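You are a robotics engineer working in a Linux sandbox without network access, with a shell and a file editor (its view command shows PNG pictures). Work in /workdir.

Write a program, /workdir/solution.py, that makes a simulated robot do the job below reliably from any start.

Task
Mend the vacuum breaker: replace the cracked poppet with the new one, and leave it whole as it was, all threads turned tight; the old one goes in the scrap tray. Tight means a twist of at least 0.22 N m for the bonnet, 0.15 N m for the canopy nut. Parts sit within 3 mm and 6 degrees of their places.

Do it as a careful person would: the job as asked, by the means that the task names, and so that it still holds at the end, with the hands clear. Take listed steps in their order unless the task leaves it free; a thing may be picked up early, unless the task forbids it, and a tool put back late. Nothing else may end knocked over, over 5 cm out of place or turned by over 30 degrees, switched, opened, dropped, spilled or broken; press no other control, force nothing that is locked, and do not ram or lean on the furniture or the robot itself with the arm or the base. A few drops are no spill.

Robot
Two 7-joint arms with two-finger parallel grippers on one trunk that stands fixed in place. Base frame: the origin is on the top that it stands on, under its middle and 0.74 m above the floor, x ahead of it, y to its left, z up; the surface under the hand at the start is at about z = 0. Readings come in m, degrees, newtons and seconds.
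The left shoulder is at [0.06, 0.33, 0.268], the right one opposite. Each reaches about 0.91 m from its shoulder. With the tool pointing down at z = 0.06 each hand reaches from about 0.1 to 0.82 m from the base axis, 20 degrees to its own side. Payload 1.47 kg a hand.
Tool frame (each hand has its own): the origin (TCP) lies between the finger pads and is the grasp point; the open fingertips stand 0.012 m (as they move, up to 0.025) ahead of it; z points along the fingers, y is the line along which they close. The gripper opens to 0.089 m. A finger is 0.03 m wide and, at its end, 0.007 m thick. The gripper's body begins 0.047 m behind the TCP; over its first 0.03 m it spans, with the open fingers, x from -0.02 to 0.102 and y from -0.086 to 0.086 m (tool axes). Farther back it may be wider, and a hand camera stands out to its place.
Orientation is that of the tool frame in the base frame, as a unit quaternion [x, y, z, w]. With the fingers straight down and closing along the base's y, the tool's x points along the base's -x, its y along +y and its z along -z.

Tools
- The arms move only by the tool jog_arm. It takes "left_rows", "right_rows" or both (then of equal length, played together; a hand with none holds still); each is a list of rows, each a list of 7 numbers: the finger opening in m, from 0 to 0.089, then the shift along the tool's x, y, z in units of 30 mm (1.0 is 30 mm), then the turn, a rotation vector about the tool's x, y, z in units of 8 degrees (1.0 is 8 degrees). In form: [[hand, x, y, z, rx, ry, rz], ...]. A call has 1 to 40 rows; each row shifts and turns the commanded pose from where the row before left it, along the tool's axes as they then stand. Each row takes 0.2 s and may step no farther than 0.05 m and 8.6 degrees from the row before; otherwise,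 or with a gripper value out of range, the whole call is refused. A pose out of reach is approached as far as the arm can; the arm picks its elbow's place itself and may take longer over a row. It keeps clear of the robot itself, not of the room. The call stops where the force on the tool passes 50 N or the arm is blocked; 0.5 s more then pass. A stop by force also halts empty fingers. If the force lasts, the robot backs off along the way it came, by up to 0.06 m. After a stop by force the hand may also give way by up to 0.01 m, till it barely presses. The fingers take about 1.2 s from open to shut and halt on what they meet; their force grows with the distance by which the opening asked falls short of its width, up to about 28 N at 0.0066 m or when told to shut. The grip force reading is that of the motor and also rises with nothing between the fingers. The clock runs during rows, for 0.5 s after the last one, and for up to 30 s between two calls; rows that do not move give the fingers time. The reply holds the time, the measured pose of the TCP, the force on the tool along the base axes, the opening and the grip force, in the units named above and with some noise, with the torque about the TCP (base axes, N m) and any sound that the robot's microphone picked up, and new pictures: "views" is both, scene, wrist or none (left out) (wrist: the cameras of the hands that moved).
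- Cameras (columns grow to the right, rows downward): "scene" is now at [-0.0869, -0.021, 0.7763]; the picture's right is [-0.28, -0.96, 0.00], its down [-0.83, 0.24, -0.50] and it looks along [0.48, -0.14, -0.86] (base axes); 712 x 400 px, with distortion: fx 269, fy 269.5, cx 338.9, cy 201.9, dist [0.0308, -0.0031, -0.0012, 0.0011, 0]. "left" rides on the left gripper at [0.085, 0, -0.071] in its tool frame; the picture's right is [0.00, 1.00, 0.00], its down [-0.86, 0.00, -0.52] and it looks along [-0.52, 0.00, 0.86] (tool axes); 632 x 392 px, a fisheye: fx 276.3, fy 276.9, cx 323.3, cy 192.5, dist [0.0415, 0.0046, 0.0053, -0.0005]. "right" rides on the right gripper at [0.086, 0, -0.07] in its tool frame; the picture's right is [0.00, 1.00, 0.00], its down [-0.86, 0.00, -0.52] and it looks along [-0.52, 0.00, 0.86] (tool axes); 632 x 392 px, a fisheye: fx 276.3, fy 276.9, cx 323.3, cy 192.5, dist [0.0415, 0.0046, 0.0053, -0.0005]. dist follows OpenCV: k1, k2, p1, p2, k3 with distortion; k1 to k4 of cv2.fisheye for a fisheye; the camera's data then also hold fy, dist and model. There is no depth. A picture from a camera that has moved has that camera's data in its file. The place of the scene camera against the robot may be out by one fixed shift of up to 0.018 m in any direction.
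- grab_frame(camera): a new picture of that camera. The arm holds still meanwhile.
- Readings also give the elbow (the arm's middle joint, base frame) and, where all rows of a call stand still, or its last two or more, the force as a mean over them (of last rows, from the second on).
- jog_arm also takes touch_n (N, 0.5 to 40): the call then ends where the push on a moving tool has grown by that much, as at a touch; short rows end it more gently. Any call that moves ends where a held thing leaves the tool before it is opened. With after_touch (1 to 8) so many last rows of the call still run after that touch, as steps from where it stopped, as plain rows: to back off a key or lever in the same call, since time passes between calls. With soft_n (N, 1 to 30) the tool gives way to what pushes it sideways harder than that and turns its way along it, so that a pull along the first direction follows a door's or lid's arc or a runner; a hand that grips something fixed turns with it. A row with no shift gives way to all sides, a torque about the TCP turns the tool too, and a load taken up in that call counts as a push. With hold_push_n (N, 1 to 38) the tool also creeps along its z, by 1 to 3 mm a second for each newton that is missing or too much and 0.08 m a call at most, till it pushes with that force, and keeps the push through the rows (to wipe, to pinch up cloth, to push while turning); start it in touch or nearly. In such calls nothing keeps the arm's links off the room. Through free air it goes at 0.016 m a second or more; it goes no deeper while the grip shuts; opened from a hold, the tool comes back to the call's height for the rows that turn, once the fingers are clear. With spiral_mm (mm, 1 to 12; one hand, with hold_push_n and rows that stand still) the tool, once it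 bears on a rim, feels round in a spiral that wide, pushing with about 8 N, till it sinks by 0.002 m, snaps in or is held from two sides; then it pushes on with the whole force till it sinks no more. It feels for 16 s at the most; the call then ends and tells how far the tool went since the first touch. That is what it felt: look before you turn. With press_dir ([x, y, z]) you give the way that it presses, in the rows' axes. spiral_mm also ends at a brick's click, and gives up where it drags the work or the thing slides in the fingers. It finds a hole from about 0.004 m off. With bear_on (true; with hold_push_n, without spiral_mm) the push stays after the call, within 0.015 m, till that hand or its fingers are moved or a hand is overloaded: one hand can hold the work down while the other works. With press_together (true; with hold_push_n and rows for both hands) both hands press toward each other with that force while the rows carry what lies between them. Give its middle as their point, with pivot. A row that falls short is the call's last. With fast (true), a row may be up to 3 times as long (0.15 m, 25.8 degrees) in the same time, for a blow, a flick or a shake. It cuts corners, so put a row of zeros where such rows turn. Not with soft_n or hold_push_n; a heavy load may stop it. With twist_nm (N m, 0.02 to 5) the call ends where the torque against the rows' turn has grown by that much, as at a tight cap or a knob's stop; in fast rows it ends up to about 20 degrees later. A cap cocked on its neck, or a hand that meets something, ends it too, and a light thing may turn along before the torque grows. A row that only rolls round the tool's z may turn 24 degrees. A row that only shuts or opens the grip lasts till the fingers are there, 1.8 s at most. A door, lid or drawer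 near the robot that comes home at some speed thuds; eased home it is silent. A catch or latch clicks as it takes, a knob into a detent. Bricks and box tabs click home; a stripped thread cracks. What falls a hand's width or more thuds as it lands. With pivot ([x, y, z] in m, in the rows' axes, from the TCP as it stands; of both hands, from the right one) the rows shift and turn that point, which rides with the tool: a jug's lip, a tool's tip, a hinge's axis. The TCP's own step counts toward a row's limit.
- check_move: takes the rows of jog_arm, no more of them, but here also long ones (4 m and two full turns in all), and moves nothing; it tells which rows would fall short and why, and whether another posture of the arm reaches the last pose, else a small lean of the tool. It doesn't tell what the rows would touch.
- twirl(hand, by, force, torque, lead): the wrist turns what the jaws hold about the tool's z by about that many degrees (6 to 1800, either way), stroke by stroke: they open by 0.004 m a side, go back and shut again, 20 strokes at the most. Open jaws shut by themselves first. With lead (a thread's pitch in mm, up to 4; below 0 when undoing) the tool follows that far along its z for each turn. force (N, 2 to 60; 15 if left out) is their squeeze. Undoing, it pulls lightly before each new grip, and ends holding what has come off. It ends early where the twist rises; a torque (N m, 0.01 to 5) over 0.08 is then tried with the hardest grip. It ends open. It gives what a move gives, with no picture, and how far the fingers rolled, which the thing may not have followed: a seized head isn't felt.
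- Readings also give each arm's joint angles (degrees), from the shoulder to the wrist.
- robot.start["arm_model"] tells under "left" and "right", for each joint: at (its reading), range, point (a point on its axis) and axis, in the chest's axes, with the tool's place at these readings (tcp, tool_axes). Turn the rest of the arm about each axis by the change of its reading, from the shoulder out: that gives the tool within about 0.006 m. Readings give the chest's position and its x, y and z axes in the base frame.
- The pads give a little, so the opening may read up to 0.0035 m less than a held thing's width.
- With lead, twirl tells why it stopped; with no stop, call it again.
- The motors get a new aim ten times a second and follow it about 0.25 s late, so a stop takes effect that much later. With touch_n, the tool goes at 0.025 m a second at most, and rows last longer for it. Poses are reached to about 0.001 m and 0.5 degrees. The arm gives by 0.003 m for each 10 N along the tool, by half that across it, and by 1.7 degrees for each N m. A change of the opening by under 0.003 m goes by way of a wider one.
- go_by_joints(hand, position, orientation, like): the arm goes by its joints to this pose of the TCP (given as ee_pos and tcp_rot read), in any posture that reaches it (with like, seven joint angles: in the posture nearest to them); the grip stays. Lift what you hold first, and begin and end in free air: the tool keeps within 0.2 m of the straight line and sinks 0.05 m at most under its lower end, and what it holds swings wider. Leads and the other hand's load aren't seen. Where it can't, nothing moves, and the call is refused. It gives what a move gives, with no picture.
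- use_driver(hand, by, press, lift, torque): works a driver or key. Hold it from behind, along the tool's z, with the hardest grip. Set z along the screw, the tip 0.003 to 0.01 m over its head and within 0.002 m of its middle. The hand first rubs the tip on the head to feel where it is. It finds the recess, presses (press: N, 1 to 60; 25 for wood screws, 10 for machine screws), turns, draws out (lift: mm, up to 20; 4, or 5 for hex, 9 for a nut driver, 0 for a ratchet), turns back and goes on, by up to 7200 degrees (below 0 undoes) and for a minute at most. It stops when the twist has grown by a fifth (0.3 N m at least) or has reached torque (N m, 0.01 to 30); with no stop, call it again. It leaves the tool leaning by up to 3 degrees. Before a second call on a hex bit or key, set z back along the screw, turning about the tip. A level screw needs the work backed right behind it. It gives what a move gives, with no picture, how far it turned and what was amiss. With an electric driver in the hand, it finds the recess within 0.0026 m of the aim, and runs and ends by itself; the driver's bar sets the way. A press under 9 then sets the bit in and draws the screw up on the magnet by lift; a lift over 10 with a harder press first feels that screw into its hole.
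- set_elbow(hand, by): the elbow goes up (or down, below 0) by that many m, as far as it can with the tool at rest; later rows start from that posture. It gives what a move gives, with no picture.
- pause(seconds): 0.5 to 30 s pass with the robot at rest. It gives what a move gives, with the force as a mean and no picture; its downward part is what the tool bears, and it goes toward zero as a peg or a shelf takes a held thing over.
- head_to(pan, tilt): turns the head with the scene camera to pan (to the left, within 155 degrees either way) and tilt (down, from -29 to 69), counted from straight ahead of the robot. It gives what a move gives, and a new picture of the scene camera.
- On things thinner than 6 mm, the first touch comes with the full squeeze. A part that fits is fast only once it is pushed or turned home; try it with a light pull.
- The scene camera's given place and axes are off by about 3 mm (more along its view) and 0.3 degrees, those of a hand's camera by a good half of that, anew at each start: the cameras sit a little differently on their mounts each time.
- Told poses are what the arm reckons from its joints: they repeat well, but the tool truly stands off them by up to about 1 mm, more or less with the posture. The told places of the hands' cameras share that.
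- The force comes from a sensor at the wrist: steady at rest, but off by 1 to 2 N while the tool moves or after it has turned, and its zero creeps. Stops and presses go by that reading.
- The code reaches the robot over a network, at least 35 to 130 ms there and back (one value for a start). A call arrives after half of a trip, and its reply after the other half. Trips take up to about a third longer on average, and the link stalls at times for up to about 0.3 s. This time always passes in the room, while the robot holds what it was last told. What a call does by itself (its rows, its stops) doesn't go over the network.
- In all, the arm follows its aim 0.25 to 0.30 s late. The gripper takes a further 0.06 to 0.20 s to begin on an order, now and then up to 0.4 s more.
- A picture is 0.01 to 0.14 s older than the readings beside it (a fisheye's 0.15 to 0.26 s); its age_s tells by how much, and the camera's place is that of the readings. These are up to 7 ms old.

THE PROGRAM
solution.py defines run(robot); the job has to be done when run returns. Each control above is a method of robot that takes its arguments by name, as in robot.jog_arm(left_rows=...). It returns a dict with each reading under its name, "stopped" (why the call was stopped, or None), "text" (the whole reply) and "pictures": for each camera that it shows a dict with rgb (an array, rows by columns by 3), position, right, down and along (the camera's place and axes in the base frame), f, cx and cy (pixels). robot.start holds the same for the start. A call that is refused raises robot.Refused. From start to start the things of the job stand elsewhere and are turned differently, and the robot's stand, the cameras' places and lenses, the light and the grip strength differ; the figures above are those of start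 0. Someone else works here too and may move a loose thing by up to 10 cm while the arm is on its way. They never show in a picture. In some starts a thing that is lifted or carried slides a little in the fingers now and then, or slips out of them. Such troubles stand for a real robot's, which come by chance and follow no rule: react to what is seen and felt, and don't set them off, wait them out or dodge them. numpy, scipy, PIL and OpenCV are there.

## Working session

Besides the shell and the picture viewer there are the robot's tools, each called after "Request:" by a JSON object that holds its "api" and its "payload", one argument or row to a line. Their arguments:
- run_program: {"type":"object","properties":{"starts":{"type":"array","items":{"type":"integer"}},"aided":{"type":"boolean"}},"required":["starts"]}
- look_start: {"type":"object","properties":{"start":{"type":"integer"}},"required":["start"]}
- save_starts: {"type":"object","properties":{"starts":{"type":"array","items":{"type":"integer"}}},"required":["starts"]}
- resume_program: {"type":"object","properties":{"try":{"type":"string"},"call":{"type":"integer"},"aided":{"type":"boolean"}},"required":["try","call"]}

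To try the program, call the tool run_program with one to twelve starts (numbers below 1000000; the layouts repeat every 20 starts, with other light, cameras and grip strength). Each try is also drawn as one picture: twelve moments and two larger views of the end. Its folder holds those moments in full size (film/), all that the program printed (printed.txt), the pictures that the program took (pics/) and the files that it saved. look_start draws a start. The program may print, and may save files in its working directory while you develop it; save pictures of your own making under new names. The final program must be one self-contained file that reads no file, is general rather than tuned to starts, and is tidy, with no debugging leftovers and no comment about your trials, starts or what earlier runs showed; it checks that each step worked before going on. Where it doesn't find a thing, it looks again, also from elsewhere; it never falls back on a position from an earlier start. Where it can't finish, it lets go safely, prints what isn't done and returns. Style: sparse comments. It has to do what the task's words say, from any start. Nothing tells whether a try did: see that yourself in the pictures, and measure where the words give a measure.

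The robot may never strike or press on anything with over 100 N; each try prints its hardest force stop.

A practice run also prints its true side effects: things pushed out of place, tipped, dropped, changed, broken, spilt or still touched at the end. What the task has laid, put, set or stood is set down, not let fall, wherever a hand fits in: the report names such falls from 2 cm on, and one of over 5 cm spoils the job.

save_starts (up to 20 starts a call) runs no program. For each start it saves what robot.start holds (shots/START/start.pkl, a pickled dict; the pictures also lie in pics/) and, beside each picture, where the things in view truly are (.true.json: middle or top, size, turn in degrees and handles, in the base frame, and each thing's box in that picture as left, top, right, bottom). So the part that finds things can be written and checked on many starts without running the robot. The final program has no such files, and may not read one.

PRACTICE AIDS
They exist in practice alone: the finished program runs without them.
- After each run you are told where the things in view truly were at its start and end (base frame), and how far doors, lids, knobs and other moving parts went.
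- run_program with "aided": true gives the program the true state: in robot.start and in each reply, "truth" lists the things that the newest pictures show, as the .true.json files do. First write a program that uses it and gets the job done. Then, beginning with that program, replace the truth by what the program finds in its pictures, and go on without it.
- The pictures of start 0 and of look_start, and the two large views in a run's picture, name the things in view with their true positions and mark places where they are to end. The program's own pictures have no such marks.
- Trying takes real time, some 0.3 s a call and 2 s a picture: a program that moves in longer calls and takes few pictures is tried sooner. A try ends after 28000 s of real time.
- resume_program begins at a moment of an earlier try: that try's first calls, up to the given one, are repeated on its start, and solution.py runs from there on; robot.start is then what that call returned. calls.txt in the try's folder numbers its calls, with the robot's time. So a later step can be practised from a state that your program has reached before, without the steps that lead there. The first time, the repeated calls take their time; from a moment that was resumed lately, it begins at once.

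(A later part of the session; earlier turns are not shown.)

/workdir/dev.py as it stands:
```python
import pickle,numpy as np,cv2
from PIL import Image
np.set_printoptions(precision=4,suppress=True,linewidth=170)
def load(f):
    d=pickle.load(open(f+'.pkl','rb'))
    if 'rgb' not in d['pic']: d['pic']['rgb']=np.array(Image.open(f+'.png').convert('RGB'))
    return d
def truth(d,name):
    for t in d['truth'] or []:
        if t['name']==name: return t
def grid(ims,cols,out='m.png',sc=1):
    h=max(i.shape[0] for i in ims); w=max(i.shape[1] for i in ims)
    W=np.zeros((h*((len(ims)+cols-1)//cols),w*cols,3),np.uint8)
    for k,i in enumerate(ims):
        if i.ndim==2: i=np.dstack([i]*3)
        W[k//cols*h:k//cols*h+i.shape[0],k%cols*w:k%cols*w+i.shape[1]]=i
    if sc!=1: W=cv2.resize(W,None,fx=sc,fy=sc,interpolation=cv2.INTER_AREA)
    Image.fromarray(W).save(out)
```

```bash
cd /workdir && cat ex10.py && cat hough.py && cat tab.txt && cat mont.py
```

```text
def run(robot):
    sh={'r':robot.start}
    park(robot,sh)
    A=Arm3(robot,'left',sh)
    x,y,_=T(robot.start,'canopy')['centre']
    P=np.array(T(robot.start,'new poppet')['centre'])
    A.keep('head',robot.head_to(pan=-12,tilt=60),'scene')
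    for i,(roll,z) in enumerate([(-135,0.26),(-45,0.26),(45,0.26),(135,0.26),(120,0.2),(0,0.2),(-120,0.2)]):
        A.to([x,y,z],roll); A.snap(f'cal{i}')
    A.dz(0.08)
    for i,roll in enumerate([-100,80]):
        A.to([0.24,-0.1,0.28],roll); A.snap(f'sur{i}')
    def rel(tag):
        t=T(A.r,'new poppet')
        if t is None: print(tag,'unseen',A.opening); return
        v=A.R.inv().apply(np.array(t['centre'])-A.p)*1000
        s=(tuple(v.round(1)),t['tilt'])
        last=rel.last
        if last is None or np.abs(v-last[0]).max()>1.6 or abs(t['tilt']-last[1])>1 or A.r['stopped'] and 'asked' not in A.r['stopped']:
            print(tag,A.r['time_s'],A.p,'rel',v.round(1),'tilt',t['tilt'],t['centre'],A.opening,A.r['stopped'],[l for l in A.r['text'].split('\n') if not l.startswith(('left','right','chest','head','time_s','stop'))]); rel.last=(v,t['tilt'])
    if np.hypot(P[0]-x,P[1]-y)<0.1: return
    A.grip=0.04
    spots=[(0.14,0.06),(0.13,-0.14),(0.14,0.06)]
    for k,sp in enumerate(spots):
        for j in range(3):
            A.to([P[0],P[1],A.cp[2]],0); A.to([P[0],P[1],0.12],0); r=A.snap(f'hover{k}{j}')
            t=T(r,'new poppet'); Q=np.array(t['centre']); moved=np.linalg.norm(Q-P)>0.003
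            if moved: print('moved',P,Q,r['time_s'])
            P=Q
            if not moved: break
        if t['tilt']>5: return
        A.to([P[0],P[1],0.07],0,step=0.015); A.set_grip(0); rel.last=None; rel('grip'); A.snap(f'grip{k}')
        for z in (0.1,0.17,0.25):
            A.to([P[0],P[1],z],0); rel('lift')
        A.to([x,y,0.25],0); rel('carry'); A.snap(f'held{k}'); rel('pic')
        A.to([sp[0],sp[1],0.25],0); rel('carry2')
        A.to([sp[0],sp[1],0.085],0); rel('lower'); A.snap(f'low{k}'); rel('pic')
        if A.opening<0.008: return
        A.dz(-0.03,step=0.003,touch_n=3); rel('touch'); A.set_grip(0.04); A.dz(0.15)
        P=np.array(T(A.r,'new poppet')['centre'])
        A.to([x,y,0.25],0)
from dev import *; from cam import Cam
from scipy.spatial.transform import Rotation as Rot
from scipy.optimize import minimize
from scipy.ndimage import map_coordinates
def tensor(rgb,s=0.8):
    L=cv2.GaussianBlur(np.log(rgb.astype(np.float32)+20),(0,0),s)
    gx=cv2.Scharr(L,-1,1,0)/32; gy=cv2.Scharr(L,-1,0,1)/32
    return np.dstack([(gx*gx).mean(2),(gx*gy).mean(2),(gy*gy).mean(2)])
def circ(c,J,x,y,r,z,lo,hi,n=30):
    a0=np.arctan2(c.o[1]-y,c.o[0]-x); a=np.radians(np.linspace(lo,hi,n)); a=a0+np.concatenate([a,-a])
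    r=np.asarray(r,float)[...,None]; z=np.asarray(z,float)[...,None]
    f=lambda a: c.project(np.stack([x+r*np.cos(a),y+r*np.sin(a),z+0*a],-1))
    uv=f(a); t=f(a+1e-3)-uv; t/=np.linalg.norm(t,axis=-1,keepdims=True)+1e-12
    j=[map_coordinates(J[...,k],[uv[...,1],uv[...,0]],order=1) for k in range(3)]
    e=np.sqrt(np.maximum(j[0]*t[...,1]**2-2*j[1]*t[...,0]*t[...,1]+j[2]*t[...,0]**2,0))
    return (e/(e+0.08)).mean(-1)
def views(fs):
    out=[]
    for f in fs:
        d=load(f); c=Cam(d['pic']); c.o0=c.o.copy(); c.R=Rot.from_quat(d['r']['left_tcp_rot']); c.J=tensor(c.rgb); c.J2=tensor(c.rgb,2.5); c.d=d; out.append(c)
    return out
def calib(V,x,y,circles):
    def cost(p,k):
        s=0
        for c in V:
            c.o=c.o0+c.R.apply(p[2:]/1000)
            for r,z,lo,hi in circles: s+=circ(c,getattr(c,k),x+p[0]/1000,y+p[1]/1000,r,z,lo,hi)
        return -s/len(V)
    p=np.zeros(5)
    for k in('J2','J'): p=minimize(cost,p,args=(k,),method='Nelder-Mead',options=dict(initial_simplex=p+np.vstack([np.zeros(5),np.eye(5)]),xatol=0.03,fatol=1e-3)).x
    print(p,cost(p,'J')); return p
def show(H,rr,zz):
    im=cv2.resize((255*np.clip((H-H.min())/(H.max()-H.min()),0,1)**2).astype(np.uint8),None,fx=4,fy=4); im=np.dstack([im]*3)
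    for i,z in enumerate(zz):
        if abs(z*1000/5-round(z*1000/5))<0.01:
            cv2.putText(im,f'{z*1000:.0f}',(0,i*4+6),0,0.4,(255,255,0))
            for j,r in enumerate(rr):
                if abs(r*1000/5-round(r*1000/5))<0.01: cv2.circle(im,(j*4+2,i*4+2),1,(255,0,0),-1); cv2.putText(im,f'{r*1000:.0f}',(j*4-5,10),0,0.4,(255,255,0))
    return im
if __name__=='__main__':
    rr=np.arange(0.001,0.046,0.00025); zz=np.arange(0.18,0.115,-0.00025); r,z=np.meshgrid(rr,zz); H=[0,0,0]
    for s in (0,2,3,4,5,7):
        V=views([f'runs/011_start{s}/cal{i}' for i in range(7)]); x,y,_=truth(V[0].d,'canopy')['centre']
        p=calib(V,x,y,[(0.0142,0.174,0,180),(0.042,0.140,0,130)])
        for c in V:
            for k,(lo,hi) in enumerate([(0,75),(0,180),(80,180)]): H[k]=H[k]+circ(c,c.J,x+p[0]/1000,y+p[1]/1000,r,z,lo,hi,12)
    grid([show(h,rr,zz) for h in H],3,sc=0.85)
== 0 [0.3196, -0.0256, 0.3959] [0.3525, -0.4334, 0.4489] [-16.0, 59.8] [0.0, 0.0002, 0.268] [-0.0869 -0.021   0.7763]
    new poppet [0.144, -0.197, 0.029] [0.045, 0.045, 0.058] 83.0 0 
    canopy [0.42, -0.173, 0.14] [0.084, 0.084, 0.038] -90.0 0 
    canopy nut [0.42, -0.173, 0.167] [0.03, 0.03, 0.015] -90.0 0 
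    scrap [0.307, -0.138, 0.004] [0.104, 0.084] 58.0 None 
    handle flange [0.265, -0.008, 0.019] [0.051, 0.051, 0.038] -90.0 0 
    blue cartridge [0.345, -0.008, 0.025] [0.025, 0.025, 0.05] -90.0 0 
    faucet handle [0.425, -0.008, 0.017] [0.047, 0.047, 0.034] -90.0 0 
    bonnet nut [0.345, 0.067, 0.011] [0.036, 0.036, 0.022] -90.0 0 
    scrap tray [0.307, -0.138, 0.014] [0.11, 0.09, 0.028] 58.0 0 
    seat seal [0.265, 0.067, 0.005] [0.018, 0.018, 0.009] -90.0 0 
    red button [0.425, 0.067, 0.008] [0.021, 0.021, 0.015] -90.0 0 
    spout cap [0.5, 0.062, 0.01] [0.034, 0.034, 0.02] -90.0 0 
    swivel spout [0.285, 0.24, 0.053] [0.04, 0.194, 0.074] 0.0 0 
== 1 [0.4566, 0.0768, 0.3923] [0.3186, -0.2276, 0.3768] [-8.4, 59.4] [-0.0002, 0.0, 0.268] [-0.0844 -0.0111  0.7767]
    new poppet [0.23, -0.234, 0.029] [0.045, 0.045, 0.058] -163.0 0 
    canopy [0.42, -0.073, 0.14] [0.084, 0.084, 0.038] -90.0 0 
    bonnet [0.42, -0.073, 0.139] [0.056, 0.056, 0.068] -90.0 0 
    canopy nut [0.42, -0.073, 0.167] [0.03, 0.03, 0.015] -90.0 0 
    scrap [0.25, -0.053, 0.004] [0.104, 0.084] -175.0 None 
    faucet handle [0.425, 0.092, 0.017] [0.047, 0.047, 0.034] -90.0 0 
    blue cartridge [0.345, 0.092, 0.025] [0.025, 0.025, 0.05] -90.0 0 
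    spout cap [0.5, 0.162, 0.01] [0.034, 0.034, 0.02] -90.0 0 
    red button [0.425, 0.167, 0.008] [0.021, 0.021, 0.015] -90.0 0 
    bonnet nut [0.345, 0.167, 0.011] [0.036, 0.036, 0.022] -90.0 0 
    scrap tray [0.25, -0.053, 0.014] [0.11, 0.09, 0.028] -175.0 0 
    leaflet [0.619, -0.184, 0.133] [0.42, 0.193, 0.265] -84.0 0 
    handle flange [0.265, 0.092, 0.019] [0.051, 0.051, 0.038] -90.0 0 
    seat seal [0.265, 0.167, 0.005] [0.018, 0.018, 0.009] -90.0 0 
== 2 [0.3841, 0.0768, 0.4021] [0.3636, -0.2863, 0.4161] [-17.7, 61.4] [-0.0002, 0.0001, 0.2678] [-0.0897 -0.0223  0.7742]
    new poppet [0.206, -0.2, 0.029] [0.045, 0.045, 0.058] 27.0 0 
    canopy [0.37, -0.073, 0.14] [0.084, 0.084, 0.038] -90.0 0 
    canopy nut [0.37, -0.073, 0.167] [0.03, 0.03, 0.015] -90.0 0 
    scrap [0.23, -0.023, 0.004] [0.104, 0.084] -90.0 None 
    faucet handle [0.375, 0.092, 0.017] [0.047, 0.047, 0.034] -90.0 0 
    leaflet [0.572, -0.248, 0.133] [0.42, 0.193, 0.265] -86.0 0 
    blue cartridge [0.295, 0.092, 0.025] [0.025, 0.025, 0.05] -90.0 0 
    red button [0.375, 0.167, 0.008] [0.021, 0.021, 0.015] -90.0 0 
    spout cap [0.45, 0.162, 0.01] [0.034, 0.034, 0.02] -90.0 0 
    bonnet nut [0.295, 0.167, 0.011] [0.036, 0.036, 0.022] -90.0 0 
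    handle flange [0.215, 0.092, 0.019] [0.051, 0.051, 0.038] -90.0 0 
    scrap tray [0.23, -0.023, 0.014] [0.11, 0.09, 0.028] -90.0 0 
    seat seal [0.215, 0.167, 0.005] [0.018, 0.018, 0.009] -90.0 0 
== 3 [0.3894, 0.0441, 0.3287] [0.4375, -0.3226, 0.3702] [-21.2, 62.8] [0.0, 0.0001, 0.2681] [-0.0933 -0.0258  0.7724]
    new poppet [0.203, -0.125, 0.029] [0.045, 0.045, 0.058] -178.0 0 
    canopy [0.37, -0.073, 0.14] [0.084, 0.084, 0.038] -90.0 0 
    bonnet [0.37, -0.073, 0.139] [0.056, 0.056, 0.068] -90.0 0 
    canopy nut [0.37, -0.073, 0.167] [0.03, 0.03, 0.015] -90.0 0 
    scrap [0.255, -0.014, 0.004] [0.104, 0.084] 70.0 None 
    faucet handle [0.375, 0.092, 0.017] [0.047, 0.047, 0.034] -90.0 0 
    blue cartridge [0.295, 0.092, 0.025] [0.025, 0.025, 0.05] -90.0 0 
    red button [0.375, 0.167, 0.008] [0.021, 0.021, 0.015] -90.0 0 
    spout cap [0.45, 0.162, 0.01] [0.034, 0.034, 0.02] -90.0 0 
    leaflet [0.591, 0.367, 0.133] [0.42, 0.193, 0.265] -90.0 0 
    bonnet nut [0.295, 0.167, 0.011] [0.036, 0.036, 0.022] -90.0 0 
    scrap tray [0.255, -0.014, 0.014] [0.11, 0.09, 0.028] 70.0 0 
    handle flange [0.215, 0.092, 0.019] [0.051, 0.051, 0.038] -90.0 0 
    seat seal [0.215, 0.167, 0.005] [0.018, 0.018, 0.009] -90.0 0 
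    swivel spout [0.235, 0.34, 0.053] [0.04, 0.194, 0.074] 0.0 0 
== 4 [0.3838, 0.0781, 0.3712] [0.3286, -0.213, 0.3682] [-16.9, 63.2] [-0.0002, 0.0, 0.2678] [-0.092  -0.0207  0.7719]
    new poppet [0.438, -0.078, 0.029] [0.045, 0.045, 0.058] -21.0 0 
    canopy [0.37, -0.073, 0.14] [0.084, 0.084, 0.038] -90.0 0 
    bonnet [0.37, -0.073, 0.139] [0.056, 0.056, 0.068] -90.0 0 
    canopy nut [0.37, -0.073, 0.167] [0.03, 0.03, 0.015] -90.0 0 
    scrap [0.216, -0.042, 0.004] [0.104, 0.084] 151.0 None 
    faucet handle [0.375, 0.092, 0.017] [0.047, 0.047, 0.034] -90.0 0 
    blue cartridge [0.295, 0.092, 0.025] [0.025, 0.025, 0.05] -90.0 0 
    red button [0.375, 0.167, 0.008] [0.021, 0.021, 0.015] -90.0 0 
    spout cap [0.45, 0.162, 0.01] [0.034, 0.034, 0.02] -90.0 0 
    bonnet nut [0.295, 0.167, 0.011] [0.036, 0.036, 0.022] -90.0 0 
    leaflet [0.591, -0.263, 0.133] [0.42, 0.193, 0.265] -87.0 0 
    handle flange [0.215, 0.092, 0.019] [0.051, 0.051, 0.038] -90.0 0 
    seat seal [0.215, 0.167, 0.005] [0.018, 0.018, 0.009] -90.0 0 
    scrap tray [0.216, -0.042, 0.014] [0.11, 0.09, 0.028] 151.0 0 
    swivel spout [0.235, 0.34, 0.053] [0.04, 0.194, 0.074] 0.0 0 
== 5 [0.4622, 0.0136, 0.3871] [0.3568, -0.2957, 0.4169] [-7.2, 63.6] [-0.0001, -0.0002, 0.2679] [-0.0902 -0.0088  0.7713]
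    new poppet [0.157, -0.196, 0.029] [0.045, 0.045, 0.058] -112.0 0 
    canopy [0.32, -0.073, 0.14] [0.084, 0.084, 0.038] -90.0 0 
    bonnet [0.32, -0.073, 0.139] [0.056, 0.056, 0.068] -90.0 0 
    canopy nut [0.32, -0.073, 0.167] [0.03, 0.03, 0.015] -90.0 0 
    scrap [0.169, -0.069, 0.004] [0.104, 0.084] -179.0 None 
    leaflet [0.526, -0.227, 0.133] [0.42, 0.193, 0.265] -91.0 0 
    faucet handle [0.325, 0.092, 0.017] [0.047, 0.047, 0.034] -90.0 0 
    spout cap [0.4, 0.162, 0.01] [0.034, 0.034, 0.02] -90.0 0 
    red button [0.325, 0.167, 0.008] [0.021, 0.021, 0.015] -90.0 0 
    blue cartridge [0.245, 0.092, 0.025] [0.025, 0.025, 0.05] -90.0 0 
== 6 [0.3188, 0.0295, 0.394] [0.3741, -0.3258, 0.3537] [-23.2, 62.3] [-0.0, -0.0001, 0.268] [-0.0934 -0.0284  0.7731]
    new poppet [0.198, -0.185, 0.029] [0.045, 0.045, 0.058] -113.0 0 
    canopy [0.37, -0.073, 0.14] [0.084, 0.084, 0.038] -90.0 0 
    canopy nut [0.37, -0.073, 0.167] [0.03, 0.03, 0.015] -90.0 0 
    scrap [0.242, -0.029, 0.004] [0.104, 0.084] -80.0 None 
    leaflet [0.577, -0.251, 0.133] [0.42, 0.193, 0.265] -88.0 0 
    faucet handle [0.375, 0.092, 0.017] [0.047, 0.047, 0.034] -90.0 0 
    blue cartridge [0.295, 0.092, 0.025] [0.025, 0.025, 0.05] -90.0 0 
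    handle flange [0.215, 0.092, 0.019] [0.051, 0.051, 0.038] -90.0 0 
    scrap tray [0.242, -0.029, 0.014] [0.11, 0.09, 0.028] -80.0 0 
    bonnet nut [0.295, 0.167, 0.011] [0.036, 0.036, 0.022] -90.0 0 
    red button [0.375, 0.167, 0.008] [0.021, 0.021, 0.015] -90.0 0 
    seat seal [0.215, 0.167, 0.005] [0.018, 0.018, 0.009] -90.0 0 
    spout cap [0.45, 0.162, 0.01] [0.034, 0.034, 0.02] -90.0 0 
== 7 [0.3913, -0.0023, 0.3934] [0.4116, -0.3993, 0.4323] [-46.9, 64.9] [-0.0001, -0.0001, 0.268] [-0.1132 -0.05    0.7699]
    new poppet [0.245, -0.295, 0.029] [0.045, 0.045, 0.058] -170.0 0 
    canopy [0.42, -0.173, 0.14] [0.084, 0.084, 0.038] -90.0 0 
    canopy nut [0.42, -0.173, 0.167] [0.03, 0.03, 0.015] -90.0 0 
    scrap [0.28, -0.123, 0.004] [0.104, 0.084] -90.0 None 
    faucet handle [0.425, -0.008, 0.017] [0.047, 0.047, 0.034] -90.0 0 
    blue cartridge [0.345, -0.008, 0.025] [0.025, 0.025, 0.05] -90.0 0 
    bonnet nut [0.345, 0.067, 0.011] [0.036, 0.036, 0.022] -90.0 0 
    red button [0.425, 0.067, 0.008] [0.021, 0.021, 0.015] -90.0 0 
    handle flange [0.265, -0.008, 0.019] [0.051, 0.051, 0.038] -90.0 0 
    spout cap [0.5, 0.062, 0.01] [0.034, 0.034, 0.02] -90.0 0 
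    seat seal [0.265, 0.067, 0.005] [0.018, 0.018, 0.009] -90.0 0 
    scrap tray [0.28, -0.123, 0.014] [0.11, 0.09, 0.028] -90.0 0 
    leaflet [0.638, -0.274, 0.133] [0.42, 0.193, 0.265] -92.0 0 
    swivel spout [0.285, 0.24, 0.053] [0.04, 0.194, 0.074] 0.0 0 
== 8 [0.3168, -0.0477, 0.38] [0.3562, -0.4318, 0.4363] [-50.2, 56.2] [0.0002, -0.0, 0.268] [-0.1082 -0.0622  0.7812]
    new poppet [0.17, -0.28, 0.029] [0.045, 0.045, 0.058] -40.0 0 
    canopy [0.37, -0.173, 0.14] [0.084, 0.084, 0.038] -90.0 0 
    canopy nut [0.37, -0.173, 0.167] [0.03, 0.03, 0.015] -90.0 0 
    scrap [0.23, -0.123, 0.004] [0.104, 0.084] -90.0 None 
    blue cartridge [0.295, -0.008, 0.025] [0.025, 0.025, 0.05] -90.0 0 
    faucet handle [0.375, -0.008, 0.017] [0.047, 0.047, 0.034] -90.0 0 
    handle flange [0.215, -0.008, 0.019] [0.051, 0.051, 0.038] -90.0 0 
    bonnet nut [0.295, 0.067, 0.011] [0.036, 0.036, 0.022] -90.0 0 
    scrap tray [0.23, -0.123, 0.014] [0.11, 0.09, 0.028] -90.0 0 
    red button [0.375, 0.067, 0.008] [0.021, 0.021, 0.015] -90.0 0 
    seat seal [0.215, 0.067, 0.005] [0.018, 0.018, 0.009] -90.0 0 
    spout cap [0.45, 0.062, 0.01] [0.034, 0.034, 0.02] -90.0 0 
    swivel spout [0.235, 0.24, 0.053] [0.04, 0.194, 0.074] 0.0 0 
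== 9 [0.3798, 0.0957, 0.4503] [0.3344, -0.2038, 0.4548] [-18.0, 63.3] [0.0001, 0.0001, 0.2681] [-0.0927 -0.0218  0.7717]
    new poppet [0.377, 0.017, 0.029] [0.045, 0.045, 0.058] 30.0 0 
    canopy [0.37, -0.073, 0.14] [0.084, 0.084, 0.038] -90.0 0 
    canopy nut [0.37, -0.073, 0.167] [0.03, 0.03, 0.015] -90.0 0 
    scrap [0.262, -0.021, 0.004] [0.104, 0.084] -125.0 None 
    faucet handle [0.375, 0.092, 0.017] [0.047, 0.047, 0.034] -90.0 0 
    leaflet [0.569, -0.261, 0.133] [0.42, 0.193, 0.265] -88.0 0 
    blue cartridge [0.295, 0.092, 0.025] [0.025, 0.025, 0.05] -90.0 0 
    red button [0.375, 0.167, 0.008] [0.021, 0.021, 0.015] -90.0 0 
== 10 [0.3877, -0.0538, 0.328] [0.3785, -0.4365, 0.381] [-17.8, 57.1] [0.0002, 0.0001, 0.2678] [-0.0842 -0.0243  0.7799]
    new poppet [0.28, -0.236, 0.029] [0.045, 0.045, 0.058] -118.0 0 
    canopy [0.42, -0.173, 0.14] [0.084, 0.084, 0.038] -90.0 0 
    canopy nut [0.42, -0.173, 0.167] [0.03, 0.03, 0.015] -90.0 0 
    scrap [0.28, -0.123, 0.004] [0.104, 0.084] -90.0 None 
    faucet handle [0.425, -0.008, 0.017] [0.047, 0.047, 0.034] -90.0 0 
    blue cartridge [0.345, -0.008, 0.025] [0.025, 0.025, 0.05] -90.0 0 
    handle flange [0.265, -0.008, 0.019] [0.051, 0.051, 0.038] -90.0 0 
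    bonnet nut [0.345, 0.067, 0.011] [0.036, 0.036, 0.022] -90.0 0 
    red button [0.425, 0.067, 0.008] [0.021, 0.021, 0.015] -90.0 0 
    scrap tray [0.28, -0.123, 0.014] [0.11, 0.09, 0.028] -90.0 0 
    spout cap [0.5, 0.062, 0.01] [0.034, 0.034, 0.02] -90.0 0 
    leaflet [0.59, -0.231, 0.133] [0.42, 0.193, 0.265] -89.0 0 
    seat seal [0.265, 0.067, 0.005] [0.018, 0.018, 0.009] -90.0 0 
    swivel spout [0.285, 0.24, 0.053] [0.04, 0.194, 0.074] 0.0 0 
== 11 [0.316, 0.0514, 0.3987] [0.3854, -0.3704, 0.4192] [-16.3, 62.7] [-0.0, 0.0, 0.2678] [-0.0911 -0.0201  0.7724]
    new poppet [0.287, -0.21, 0.029] [0.045, 0.045, 0.058] -85.0 0 
    canopy [0.37, -0.073, 0.14] [0.084, 0.084, 0.038] -90.0 0 
    canopy nut [0.37, -0.073, 0.167] [0.03, 0.03, 0.015] -90.0 0 
    scrap [0.191, -0.06, 0.004] [0.104, 0.084] 125.0 None 
    blue cartridge [0.295, 0.092, 0.025] [0.025, 0.025, 0.05] -90.0 0 
    faucet handle [0.375, 0.092, 0.017] [0.047, 0.047, 0.034] -90.0 0 
    handle flange [0.215, 0.092, 0.019] [0.051, 0.051, 0.038] -90.0 0 
    bonnet nut [0.295, 0.167, 0.011] [0.036, 0.036, 0.022] -90.0 0 
    red button [0.375, 0.167, 0.008] [0.021, 0.021, 0.015] -90.0 0 
    seat seal [0.215, 0.167, 0.005] [0.018, 0.018, 0.009] -90.0 0 
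    leaflet [0.564, -0.179, 0.133] [0.42, 0.193, 0.265] -100.0 0 
    scrap tray [0.191, -0.06, 0.014] [0.11, 0.09, 0.028] 125.0 0 
    spout cap [0.45, 0.162, 0.01] [0.034, 0.034, 0.02] -90.0 0 
== 12 [0.389, 0.0451, 0.3279] [0.4537, -0.364, 0.381] [-2.4, 61.6] [0.0, -0.0001, 0.268] [-0.0867 -0.0031  0.7738]
    new poppet [0.2, -0.19, 0.029] [0.045, 0.045, 0.058] 147.0 0 
    canopy [0.37, -0.073, 0.14] [0.084, 0.084, 0.038] -90.0 0 
    bonnet [0.37, -0.073, 0.139] [0.056, 0.056, 0.068] -90.0 0 
    canopy nut [0.37, -0.073, 0.167] [0.03, 0.03, 0.015] -90.0 0 
    scrap [0.23, -0.023, 0.004] [0.104, 0.084] -90.0 None 
    faucet handle [0.375, 0.092, 0.017] [0.047, 0.047, 0.034] -90.0 0 
    blue cartridge [0.295, 0.092, 0.025] [0.025, 0.025, 0.05] -90.0 0 
    red button [0.375, 0.167, 0.008] [0.021, 0.021, 0.015] -90.0 0 
    spout cap [0.45, 0.162, 0.01] [0.034, 0.034, 0.02] -90.0 0 
    leaflet [0.591, 0.367, 0.133] [0.42, 0.193, 0.265] -90.0 0 
    bonnet nut [0.295, 0.167, 0.011] [0.036, 0.036, 0.022] -90.0 0 
    handle flange [0.215, 0.092, 0.019] [0.051, 0.051, 0.038] -90.0 0 
    scrap tray [0.23, -0.023, 0.014] [0.11, 0.09, 0.028] -90.0 0 
    seat seal [0.215, 0.167, 0.005] [0.018, 0.018, 0.009] -90.0 0 
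    swivel spout [0.235, 0.34, 0.053] [0.04, 0.194, 0.074] 0.0 0 
== 13 [0.3908, 0.0161, 0.3982] [0.3638, -0.34, 0.4121] [-19.9, 62.9] [-0.0, -0.0001, 0.2678] [-0.0929 -0.0244  0.7722]
    new poppet [0.284, -0.131, 0.029] [0.045, 0.045, 0.058] -47.0 0 
    canopy [0.37, -0.073, 0.14] [0.084, 0.084, 0.038] -90.0 0 
    bonnet [0.37, -0.073, 0.139] [0.056, 0.056, 0.068] -90.0 0 
    canopy nut [0.37, -0.073, 0.167] [0.03, 0.03, 0.015] -90.0 0 
    scrap [0.173, -0.125, 0.004] [0.104, 0.084] -77.0 None 
    faucet handle [0.375, 0.092, 0.017] [0.047, 0.047, 0.034] -90.0 0 
    leaflet [0.538, -0.178, 0.133] [0.42, 0.193, 0.265] -87.0 0 
    blue cartridge [0.295, 0.092, 0.025] [0.025, 0.025, 0.05] -90.0 0 
    red button [0.375, 0.167, 0.008] [0.021, 0.021, 0.015] -90.0 0 
    spout cap [0.45, 0.162, 0.01] [0.034, 0.034, 0.02] -90.0 0 
    handle flange [0.215, 0.092, 0.019] [0.051, 0.051, 0.038] -90.0 0 
    bonnet nut [0.295, 0.167, 0.011] [0.036, 0.036, 0.022] -90.0 0 
== 14 [0.3876, 0.0515, 0.3275] [0.4301, -0.373, 0.404] [1.1, 58.8] [0.0, -0.0, 0.2682] [-0.0828  0.0014  0.7775]
    new poppet [0.321, -0.194, 0.029] [0.045, 0.045, 0.058] 117.0 0 
    canopy [0.42, -0.073, 0.14] [0.084, 0.084, 0.038] -90.0 0 
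    canopy nut [0.42, -0.073, 0.167] [0.03, 0.03, 0.015] -90.0 0 
    scrap [0.28, -0.023, 0.004] [0.104, 0.084] -90.0 None 
    faucet handle [0.425, 0.092, 0.017] [0.047, 0.047, 0.034] -90.0 0 
    blue cartridge [0.345, 0.092, 0.025] [0.025, 0.025, 0.05] -90.0 0 
    handle flange [0.265, 0.092, 0.019] [0.051, 0.051, 0.038] -90.0 0 
    bonnet nut [0.345, 0.167, 0.011] [0.036, 0.036, 0.022] -90.0 0 
    red button [0.425, 0.167, 0.008] [0.021, 0.021, 0.015] -90.0 0 
    scrap tray [0.28, -0.023, 0.014] [0.11, 0.09, 0.028] -90.0 0 
    spout cap [0.5, 0.162, 0.01] [0.034, 0.034, 0.02] -90.0 0 
    seat seal [0.265, 0.167, 0.005] [0.018, 0.018, 0.009] -90.0 0 
    leaflet [0.616, -0.182, 0.133] [0.42, 0.193, 0.265] -82.0 0 
    swivel spout [0.285, 0.34, 0.053] [0.04, 0.194, 0.074] 0.0 0 
== 15 [0.3798, 0.0977, 0.4444] [0.4183, -0.377, 0.458] [0.2, 61.6] [-0.0, 0.0, 0.268] [-8.660e-02  2.000e-04  7.739e-01]
    new poppet [0.253, -0.17, 0.029] [0.045, 0.045, 0.058] 135.0 0 
    canopy [0.37, -0.073, 0.14] [0.084, 0.084, 0.038] -90.0 0 
    canopy nut [0.37, -0.073, 0.167] [0.03, 0.03, 0.015] -90.0 0 
    scrap [0.23, -0.023, 0.004] [0.104, 0.084] -90.0 None 
    leaflet [0.558, -0.231, 0.133] [0.42, 0.193, 0.265] -89.0 0 
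    faucet handle [0.375, 0.092, 0.017] [0.047, 0.047, 0.034] -90.0 0 
    blue cartridge [0.295, 0.092, 0.025] [0.025, 0.025, 0.05] -90.0 0 
    red button [0.375, 0.167, 0.008] [0.021, 0.021, 0.015] -90.0 0 
    spout cap [0.45, 0.162, 0.01] [0.034, 0.034, 0.02] -90.0 0 
    bonnet nut [0.295, 0.167, 0.011] [0.036, 0.036, 0.022] -90.0 0 
== 16 [0.4573, 0.0692, 0.4476] [0.3276, -0.2148, 0.381] [-28.9, 65.4] [-0.0, 0.0001, 0.2679] [-0.1008 -0.0327  0.7691]
    new poppet [0.128, -0.204, 0.029] [0.045, 0.045, 0.058] -99.0 0 
    canopy [0.37, -0.073, 0.14] [0.084, 0.084, 0.038] -90.0 0 
    bonnet [0.37, -0.073, 0.139] [0.056, 0.056, 0.068] -90.0 0 
    canopy nut [0.37, -0.073, 0.167] [0.03, 0.03, 0.015] -90.0 0 
    scrap [0.23, -0.023, 0.004] [0.104, 0.084] -90.0 None 
    leaflet [0.563, -0.132, 0.133] [0.42, 0.193, 0.265] -86.0 0 
    scrap tray [0.23, -0.023, 0.014] [0.11, 0.09, 0.028] -90.0 0 
    faucet handle [0.375, 0.092, 0.017] [0.047, 0.047, 0.034] -90.0 0 
    spout cap [0.45, 0.162, 0.01] [0.034, 0.034, 0.02] -90.0 0 
== 17 [0.3192, 0.0258, 0.382] [0.3224, -0.2207, 0.4497] [-23.5, 60.2] [0.0, -0.0002, 0.268] [-0.0909 -0.0301  0.7758]
    new poppet [0.254, -0.185, 0.029] [0.045, 0.045, 0.058] -119.0 0 
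    canopy [0.37, -0.073, 0.14] [0.084, 0.084, 0.038] -90.0 0 
    canopy nut [0.37, -0.073, 0.167] [0.03, 0.03, 0.015] -90.0 0 
    scrap [0.227, -0.042, 0.004] [0.104, 0.084] 100.0 None 
    faucet handle [0.375, 0.092, 0.017] [0.047, 0.047, 0.034] -90.0 0 
    blue cartridge [0.295, 0.092, 0.025] [0.025, 0.025, 0.05] -90.0 0 
    handle flange [0.215, 0.092, 0.019] [0.051, 0.051, 0.038] -90.0 0 
    scrap tray [0.227, -0.042, 0.014] [0.11, 0.09, 0.028] 100.0 0 
    bonnet nut [0.295, 0.167, 0.011] [0.036, 0.036, 0.022] -90.0 0 
    red button [0.375, 0.167, 0.008] [0.021, 0.021, 0.015] -90.0 0 
    seat seal [0.215, 0.167, 0.005] [0.018, 0.018, 0.009] -90.0 0 
    spout cap [0.45, 0.162, 0.01] [0.034, 0.034, 0.02] -90.0 0 
    leaflet [0.532, -0.239, 0.133] [0.42, 0.193, 0.265] -89.0 0 
== 18 [0.3906, 0.028, 0.3284] [0.3253, -0.2174, 0.3714] [-9.1, 57.9] [-0.0001, 0.0001, 0.2679] [-0.0824 -0.0125  0.7788]
    new poppet [0.418, -0.259, 0.029] [0.045, 0.045, 0.058] -91.0 0 
    canopy [0.42, -0.073, 0.14] [0.084, 0.084, 0.038] -90.0 0 
    bonnet [0.42, -0.073, 0.139] [0.056, 0.056, 0.068] -90.0 0 
    canopy nut [0.42, -0.073, 0.167] [0.03, 0.03, 0.015] -90.0 0 
    scrap [0.28, -0.023, 0.004] [0.104, 0.084] -90.0 None 
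    faucet handle [0.425, 0.092, 0.017] [0.047, 0.047, 0.034] -90.0 0 
    blue cartridge [0.345, 0.092, 0.025] [0.025, 0.025, 0.05] -90.0 0 
    handle flange [0.265, 0.092, 0.019] [0.051, 0.051, 0.038] -90.0 0 
    scrap tray [0.28, -0.023, 0.014] [0.11, 0.09, 0.028] -90.0 0 
    bonnet nut [0.345, 0.167, 0.011] [0.036, 0.036, 0.022] -90.0 0 
    red button [0.425, 0.167, 0.008] [0.021, 0.021, 0.015] -90.0 0 
    spout cap [0.5, 0.162, 0.01] [0.034, 0.034, 0.02] -90.0 0 
    seat seal [0.265, 0.167, 0.005] [0.018, 0.018, 0.009] -90.0 0 
    leaflet [0.612, -0.176, 0.133] [0.42, 0.193, 0.265] -96.0 0 
    swivel spout [0.285, 0.34, 0.053] [0.04, 0.194, 0.074] 0.0 0 
== 19 [0.387, 0.0589, 0.3283] [0.3593, -0.2914, 0.3828] [-18.8, 59.4] [-0.0001, 0.0001, 0.268] [-0.0875 -0.0247  0.7768]
    new poppet [0.215, -0.247, 0.029] [0.045, 0.045, 0.058] -132.0 0 
    canopy [0.37, -0.073, 0.14] [0.084, 0.084, 0.038] -90.0 0 
    bonnet [0.37, -0.073, 0.139] [0.056, 0.056, 0.068] -90.0 0 
    canopy nut [0.37, -0.073, 0.167] [0.03, 0.03, 0.015] -90.0 0 
    scrap [0.251, -0.097, 0.004] [0.104, 0.084] -36.0 None 
    faucet handle [0.375, 0.092, 0.017] [0.047, 0.047, 0.034] -90.0 0 
    blue cartridge [0.295, 0.092, 0.025] [0.025, 0.025, 0.05] -90.0 0 
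    red button [0.375, 0.167, 0.008] [0.021, 0.021, 0.015] -90.0 0 
    spout cap [0.45, 0.162, 0.01] [0.034, 0.034, 0.02] -90.0 0 
    bonnet nut [0.295, 0.167, 0.011] [0.036, 0.036, 0.022] -90.0 0 
    handle flange [0.215, 0.092, 0.019] [0.051, 0.051, 0.038] -90.0 0 
    leaflet [0.591, 0.367, 0.133] [0.42, 0.193, 0.265] -90.0 0 
    scrap tray [0.251, -0.097, 0.014] [0.11, 0.09, 0.028] -36.0 0 
    seat seal [0.215, 0.167, 0.005] [0.018, 0.018, 0.009] -90.0 0 
    swivel spout [0.235, 0.34, 0.053] [0.04, 0.194, 0.074] 0.0 0 
import sys
from PIL import Image, ImageDraw
# mont.py out cols scale [crop l,t,r,b|-] [rot|-] files
out,cols,sc,crop,rot=sys.argv[1:6]; fs=sys.argv[6:]; cols=int(cols); sc=float(sc)
ims=[]
for f in fs:
    im=Image.open(f).convert('RGB')
    if crop!='-': im=im.crop(tuple(map(int,crop.split(','))))
    if rot!='-': im=im.rotate(180)
    im=im.resize((int(im.width*sc),int(im.height*sc)),Image.BICUBIC)
    ImageDraw.Draw(im).text((3,3),'/'.join(f.split('/')[-3:]),fill=(255,255,0)); ims.append(im)
w=max(i.width for i in ims);h=max(i.height for i in ims)
W=Image.new('RGB',(w*cols,h*((len(ims)+cols-1)//cols)))
for i,im in enumerate(ims): W.paste(im,((i%cols)*w,(i//cols)*h))
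W.save(out)
```

```bash
cd /workdir && python mont.py m.png 3 0.8 - - runs/011_start0/head.png runs/011_start0/cal0.png runs/011_start0/cal5.png runs/011_start0/sur0.png runs/011_start0/hover00.png runs/011_start0/held0.png runs/011_start4/head.png runs/011_start4/cal3.png runs/011_start9/cal2.png; python mont.py m1.png 4 0.62 - - runs/007_start1/{nut_held,nut_t0,canopy0,canopy_held,can_t0,bonnet0,bonnet_side}.png runs/008_start1/{b0,b3,b_t0,body0}.png runs/009_start1/{old1,new1,new4,bon0}.png runs/010_start1/nut0.png; ls runs/011_start0; cat ex9.py
```

```text
cal0.pkl
cal0.png
cal1.pkl
cal1.png
cal2.pkl
cal2.png
cal3.pkl
cal3.png
cal4.pkl
cal4.png
cal5.pkl
cal5.png
cal6.pkl
cal6.png
calls.txt
film
film.png
grip0.pkl
grip0.png
grip1.pkl
grip1.png
grip2.pkl
grip2.png
head.pkl
head.png
held0.pkl
held0.png
held1.pkl
held1.png
held2.pkl
held2.png
hover00.pkl
hover00.png
hover10.pkl
hover10.png
hover20.pkl
hover20.png
low0.pkl
low0.png
low1.pkl
low1.png
low2.pkl
low2.png
pics
printed.txt
solution.py
sur0.pkl
sur0.png
sur1.pkl
sur1.png
def run(robot):
    global WATCH
    WATCH=('canopy','bonnet')
    sh={'r':robot.pause(seconds=1)}
    print([ (k,v) for k,v in sh['r'].items() if k.startswith(('hardest','stops'))], 'arm_model' in robot.start)
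    A=Arm2(robot,'left',sh); A.grip=0.045; B=Arm2(robot,'right',sh)
    if 'arm_model' in robot.start:
        c=Chain(robot.start,'right'); q=[25,-5,0,35,0,100,-160]
        p,R,P,_=c.forward(np.radians(q)); print(p,P)
        try:
            sh['r']=robot.go_by_joints(hand='right',position=p.tolist(),orientation=Rot.from_matrix(R).as_quat().tolist(),like=q); B.show('park'); extra(B.r)
        except robot.Refused as e: print('ref',e)
    for pan,tilt in ((-10,55),(-60,0),(60,10)):
        r=robot.head_to(pan=pan,tilt=tilt); Image.fromarray(r['pictures']['scene']['rgb']).save(f'head{pan}.png')
    x,y=0.4201,-0.0731
    A.move([0.13,-0.121,0.22],down(120)); A.move([0.13,-0.121,0.05],step=0.02); A.set_grip(0); brief(A,'shut')
    A.dz(0.19); A.move([x,y,0.24]); A.snap('can0'); brief(A,'over')
    A.dz(-0.075,step=0.003,touch_n=3); brief(A,'touch'); A.snap('can1'); A.set_grip(0.045); brief(A,'open'); A.dz(0.06)
    WATCH=('canopy nut','bonnet')
    A.move([0.16,0.078,0.22],down(150)); A.move([0.16,0.078,0.027],step=0.02); A.set_grip(0); brief(A,'shut')
    A.dz(0.19); A.move([x,y,0.215]); A.roll(130); A.snap('nut0'); brief(A,'over')
    A.dz(-0.03,step=0.002,touch_n=3); brief(A,'touch'); A.snap('nut1')
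    for j in range(5):
        A.roll(-60,lead=0.00125,per=8,hold_push_n=3); brief(A,'push turn')
    A.dz(0.004); brief(A,'pull'); A.dz(-0.0035)
    for k in range(8):
        A.set_grip(0.04); A.roll(300); A.set_grip(0)
        A.roll(-300,lead=0.00125,per=24 if k<4 else 8,twist_nm=0.08); brief(A,'turn')
        if A.r['stopped'] and k>3: break
    for j in range(12):
        A.roll(-4); brief(A,'tight')
        if abs(A.r['left_torque'][2])>0.3: break
    A.set_grip(0.04); brief(A,'open'); A.snap('nut2'); A.dz(0.08)
```

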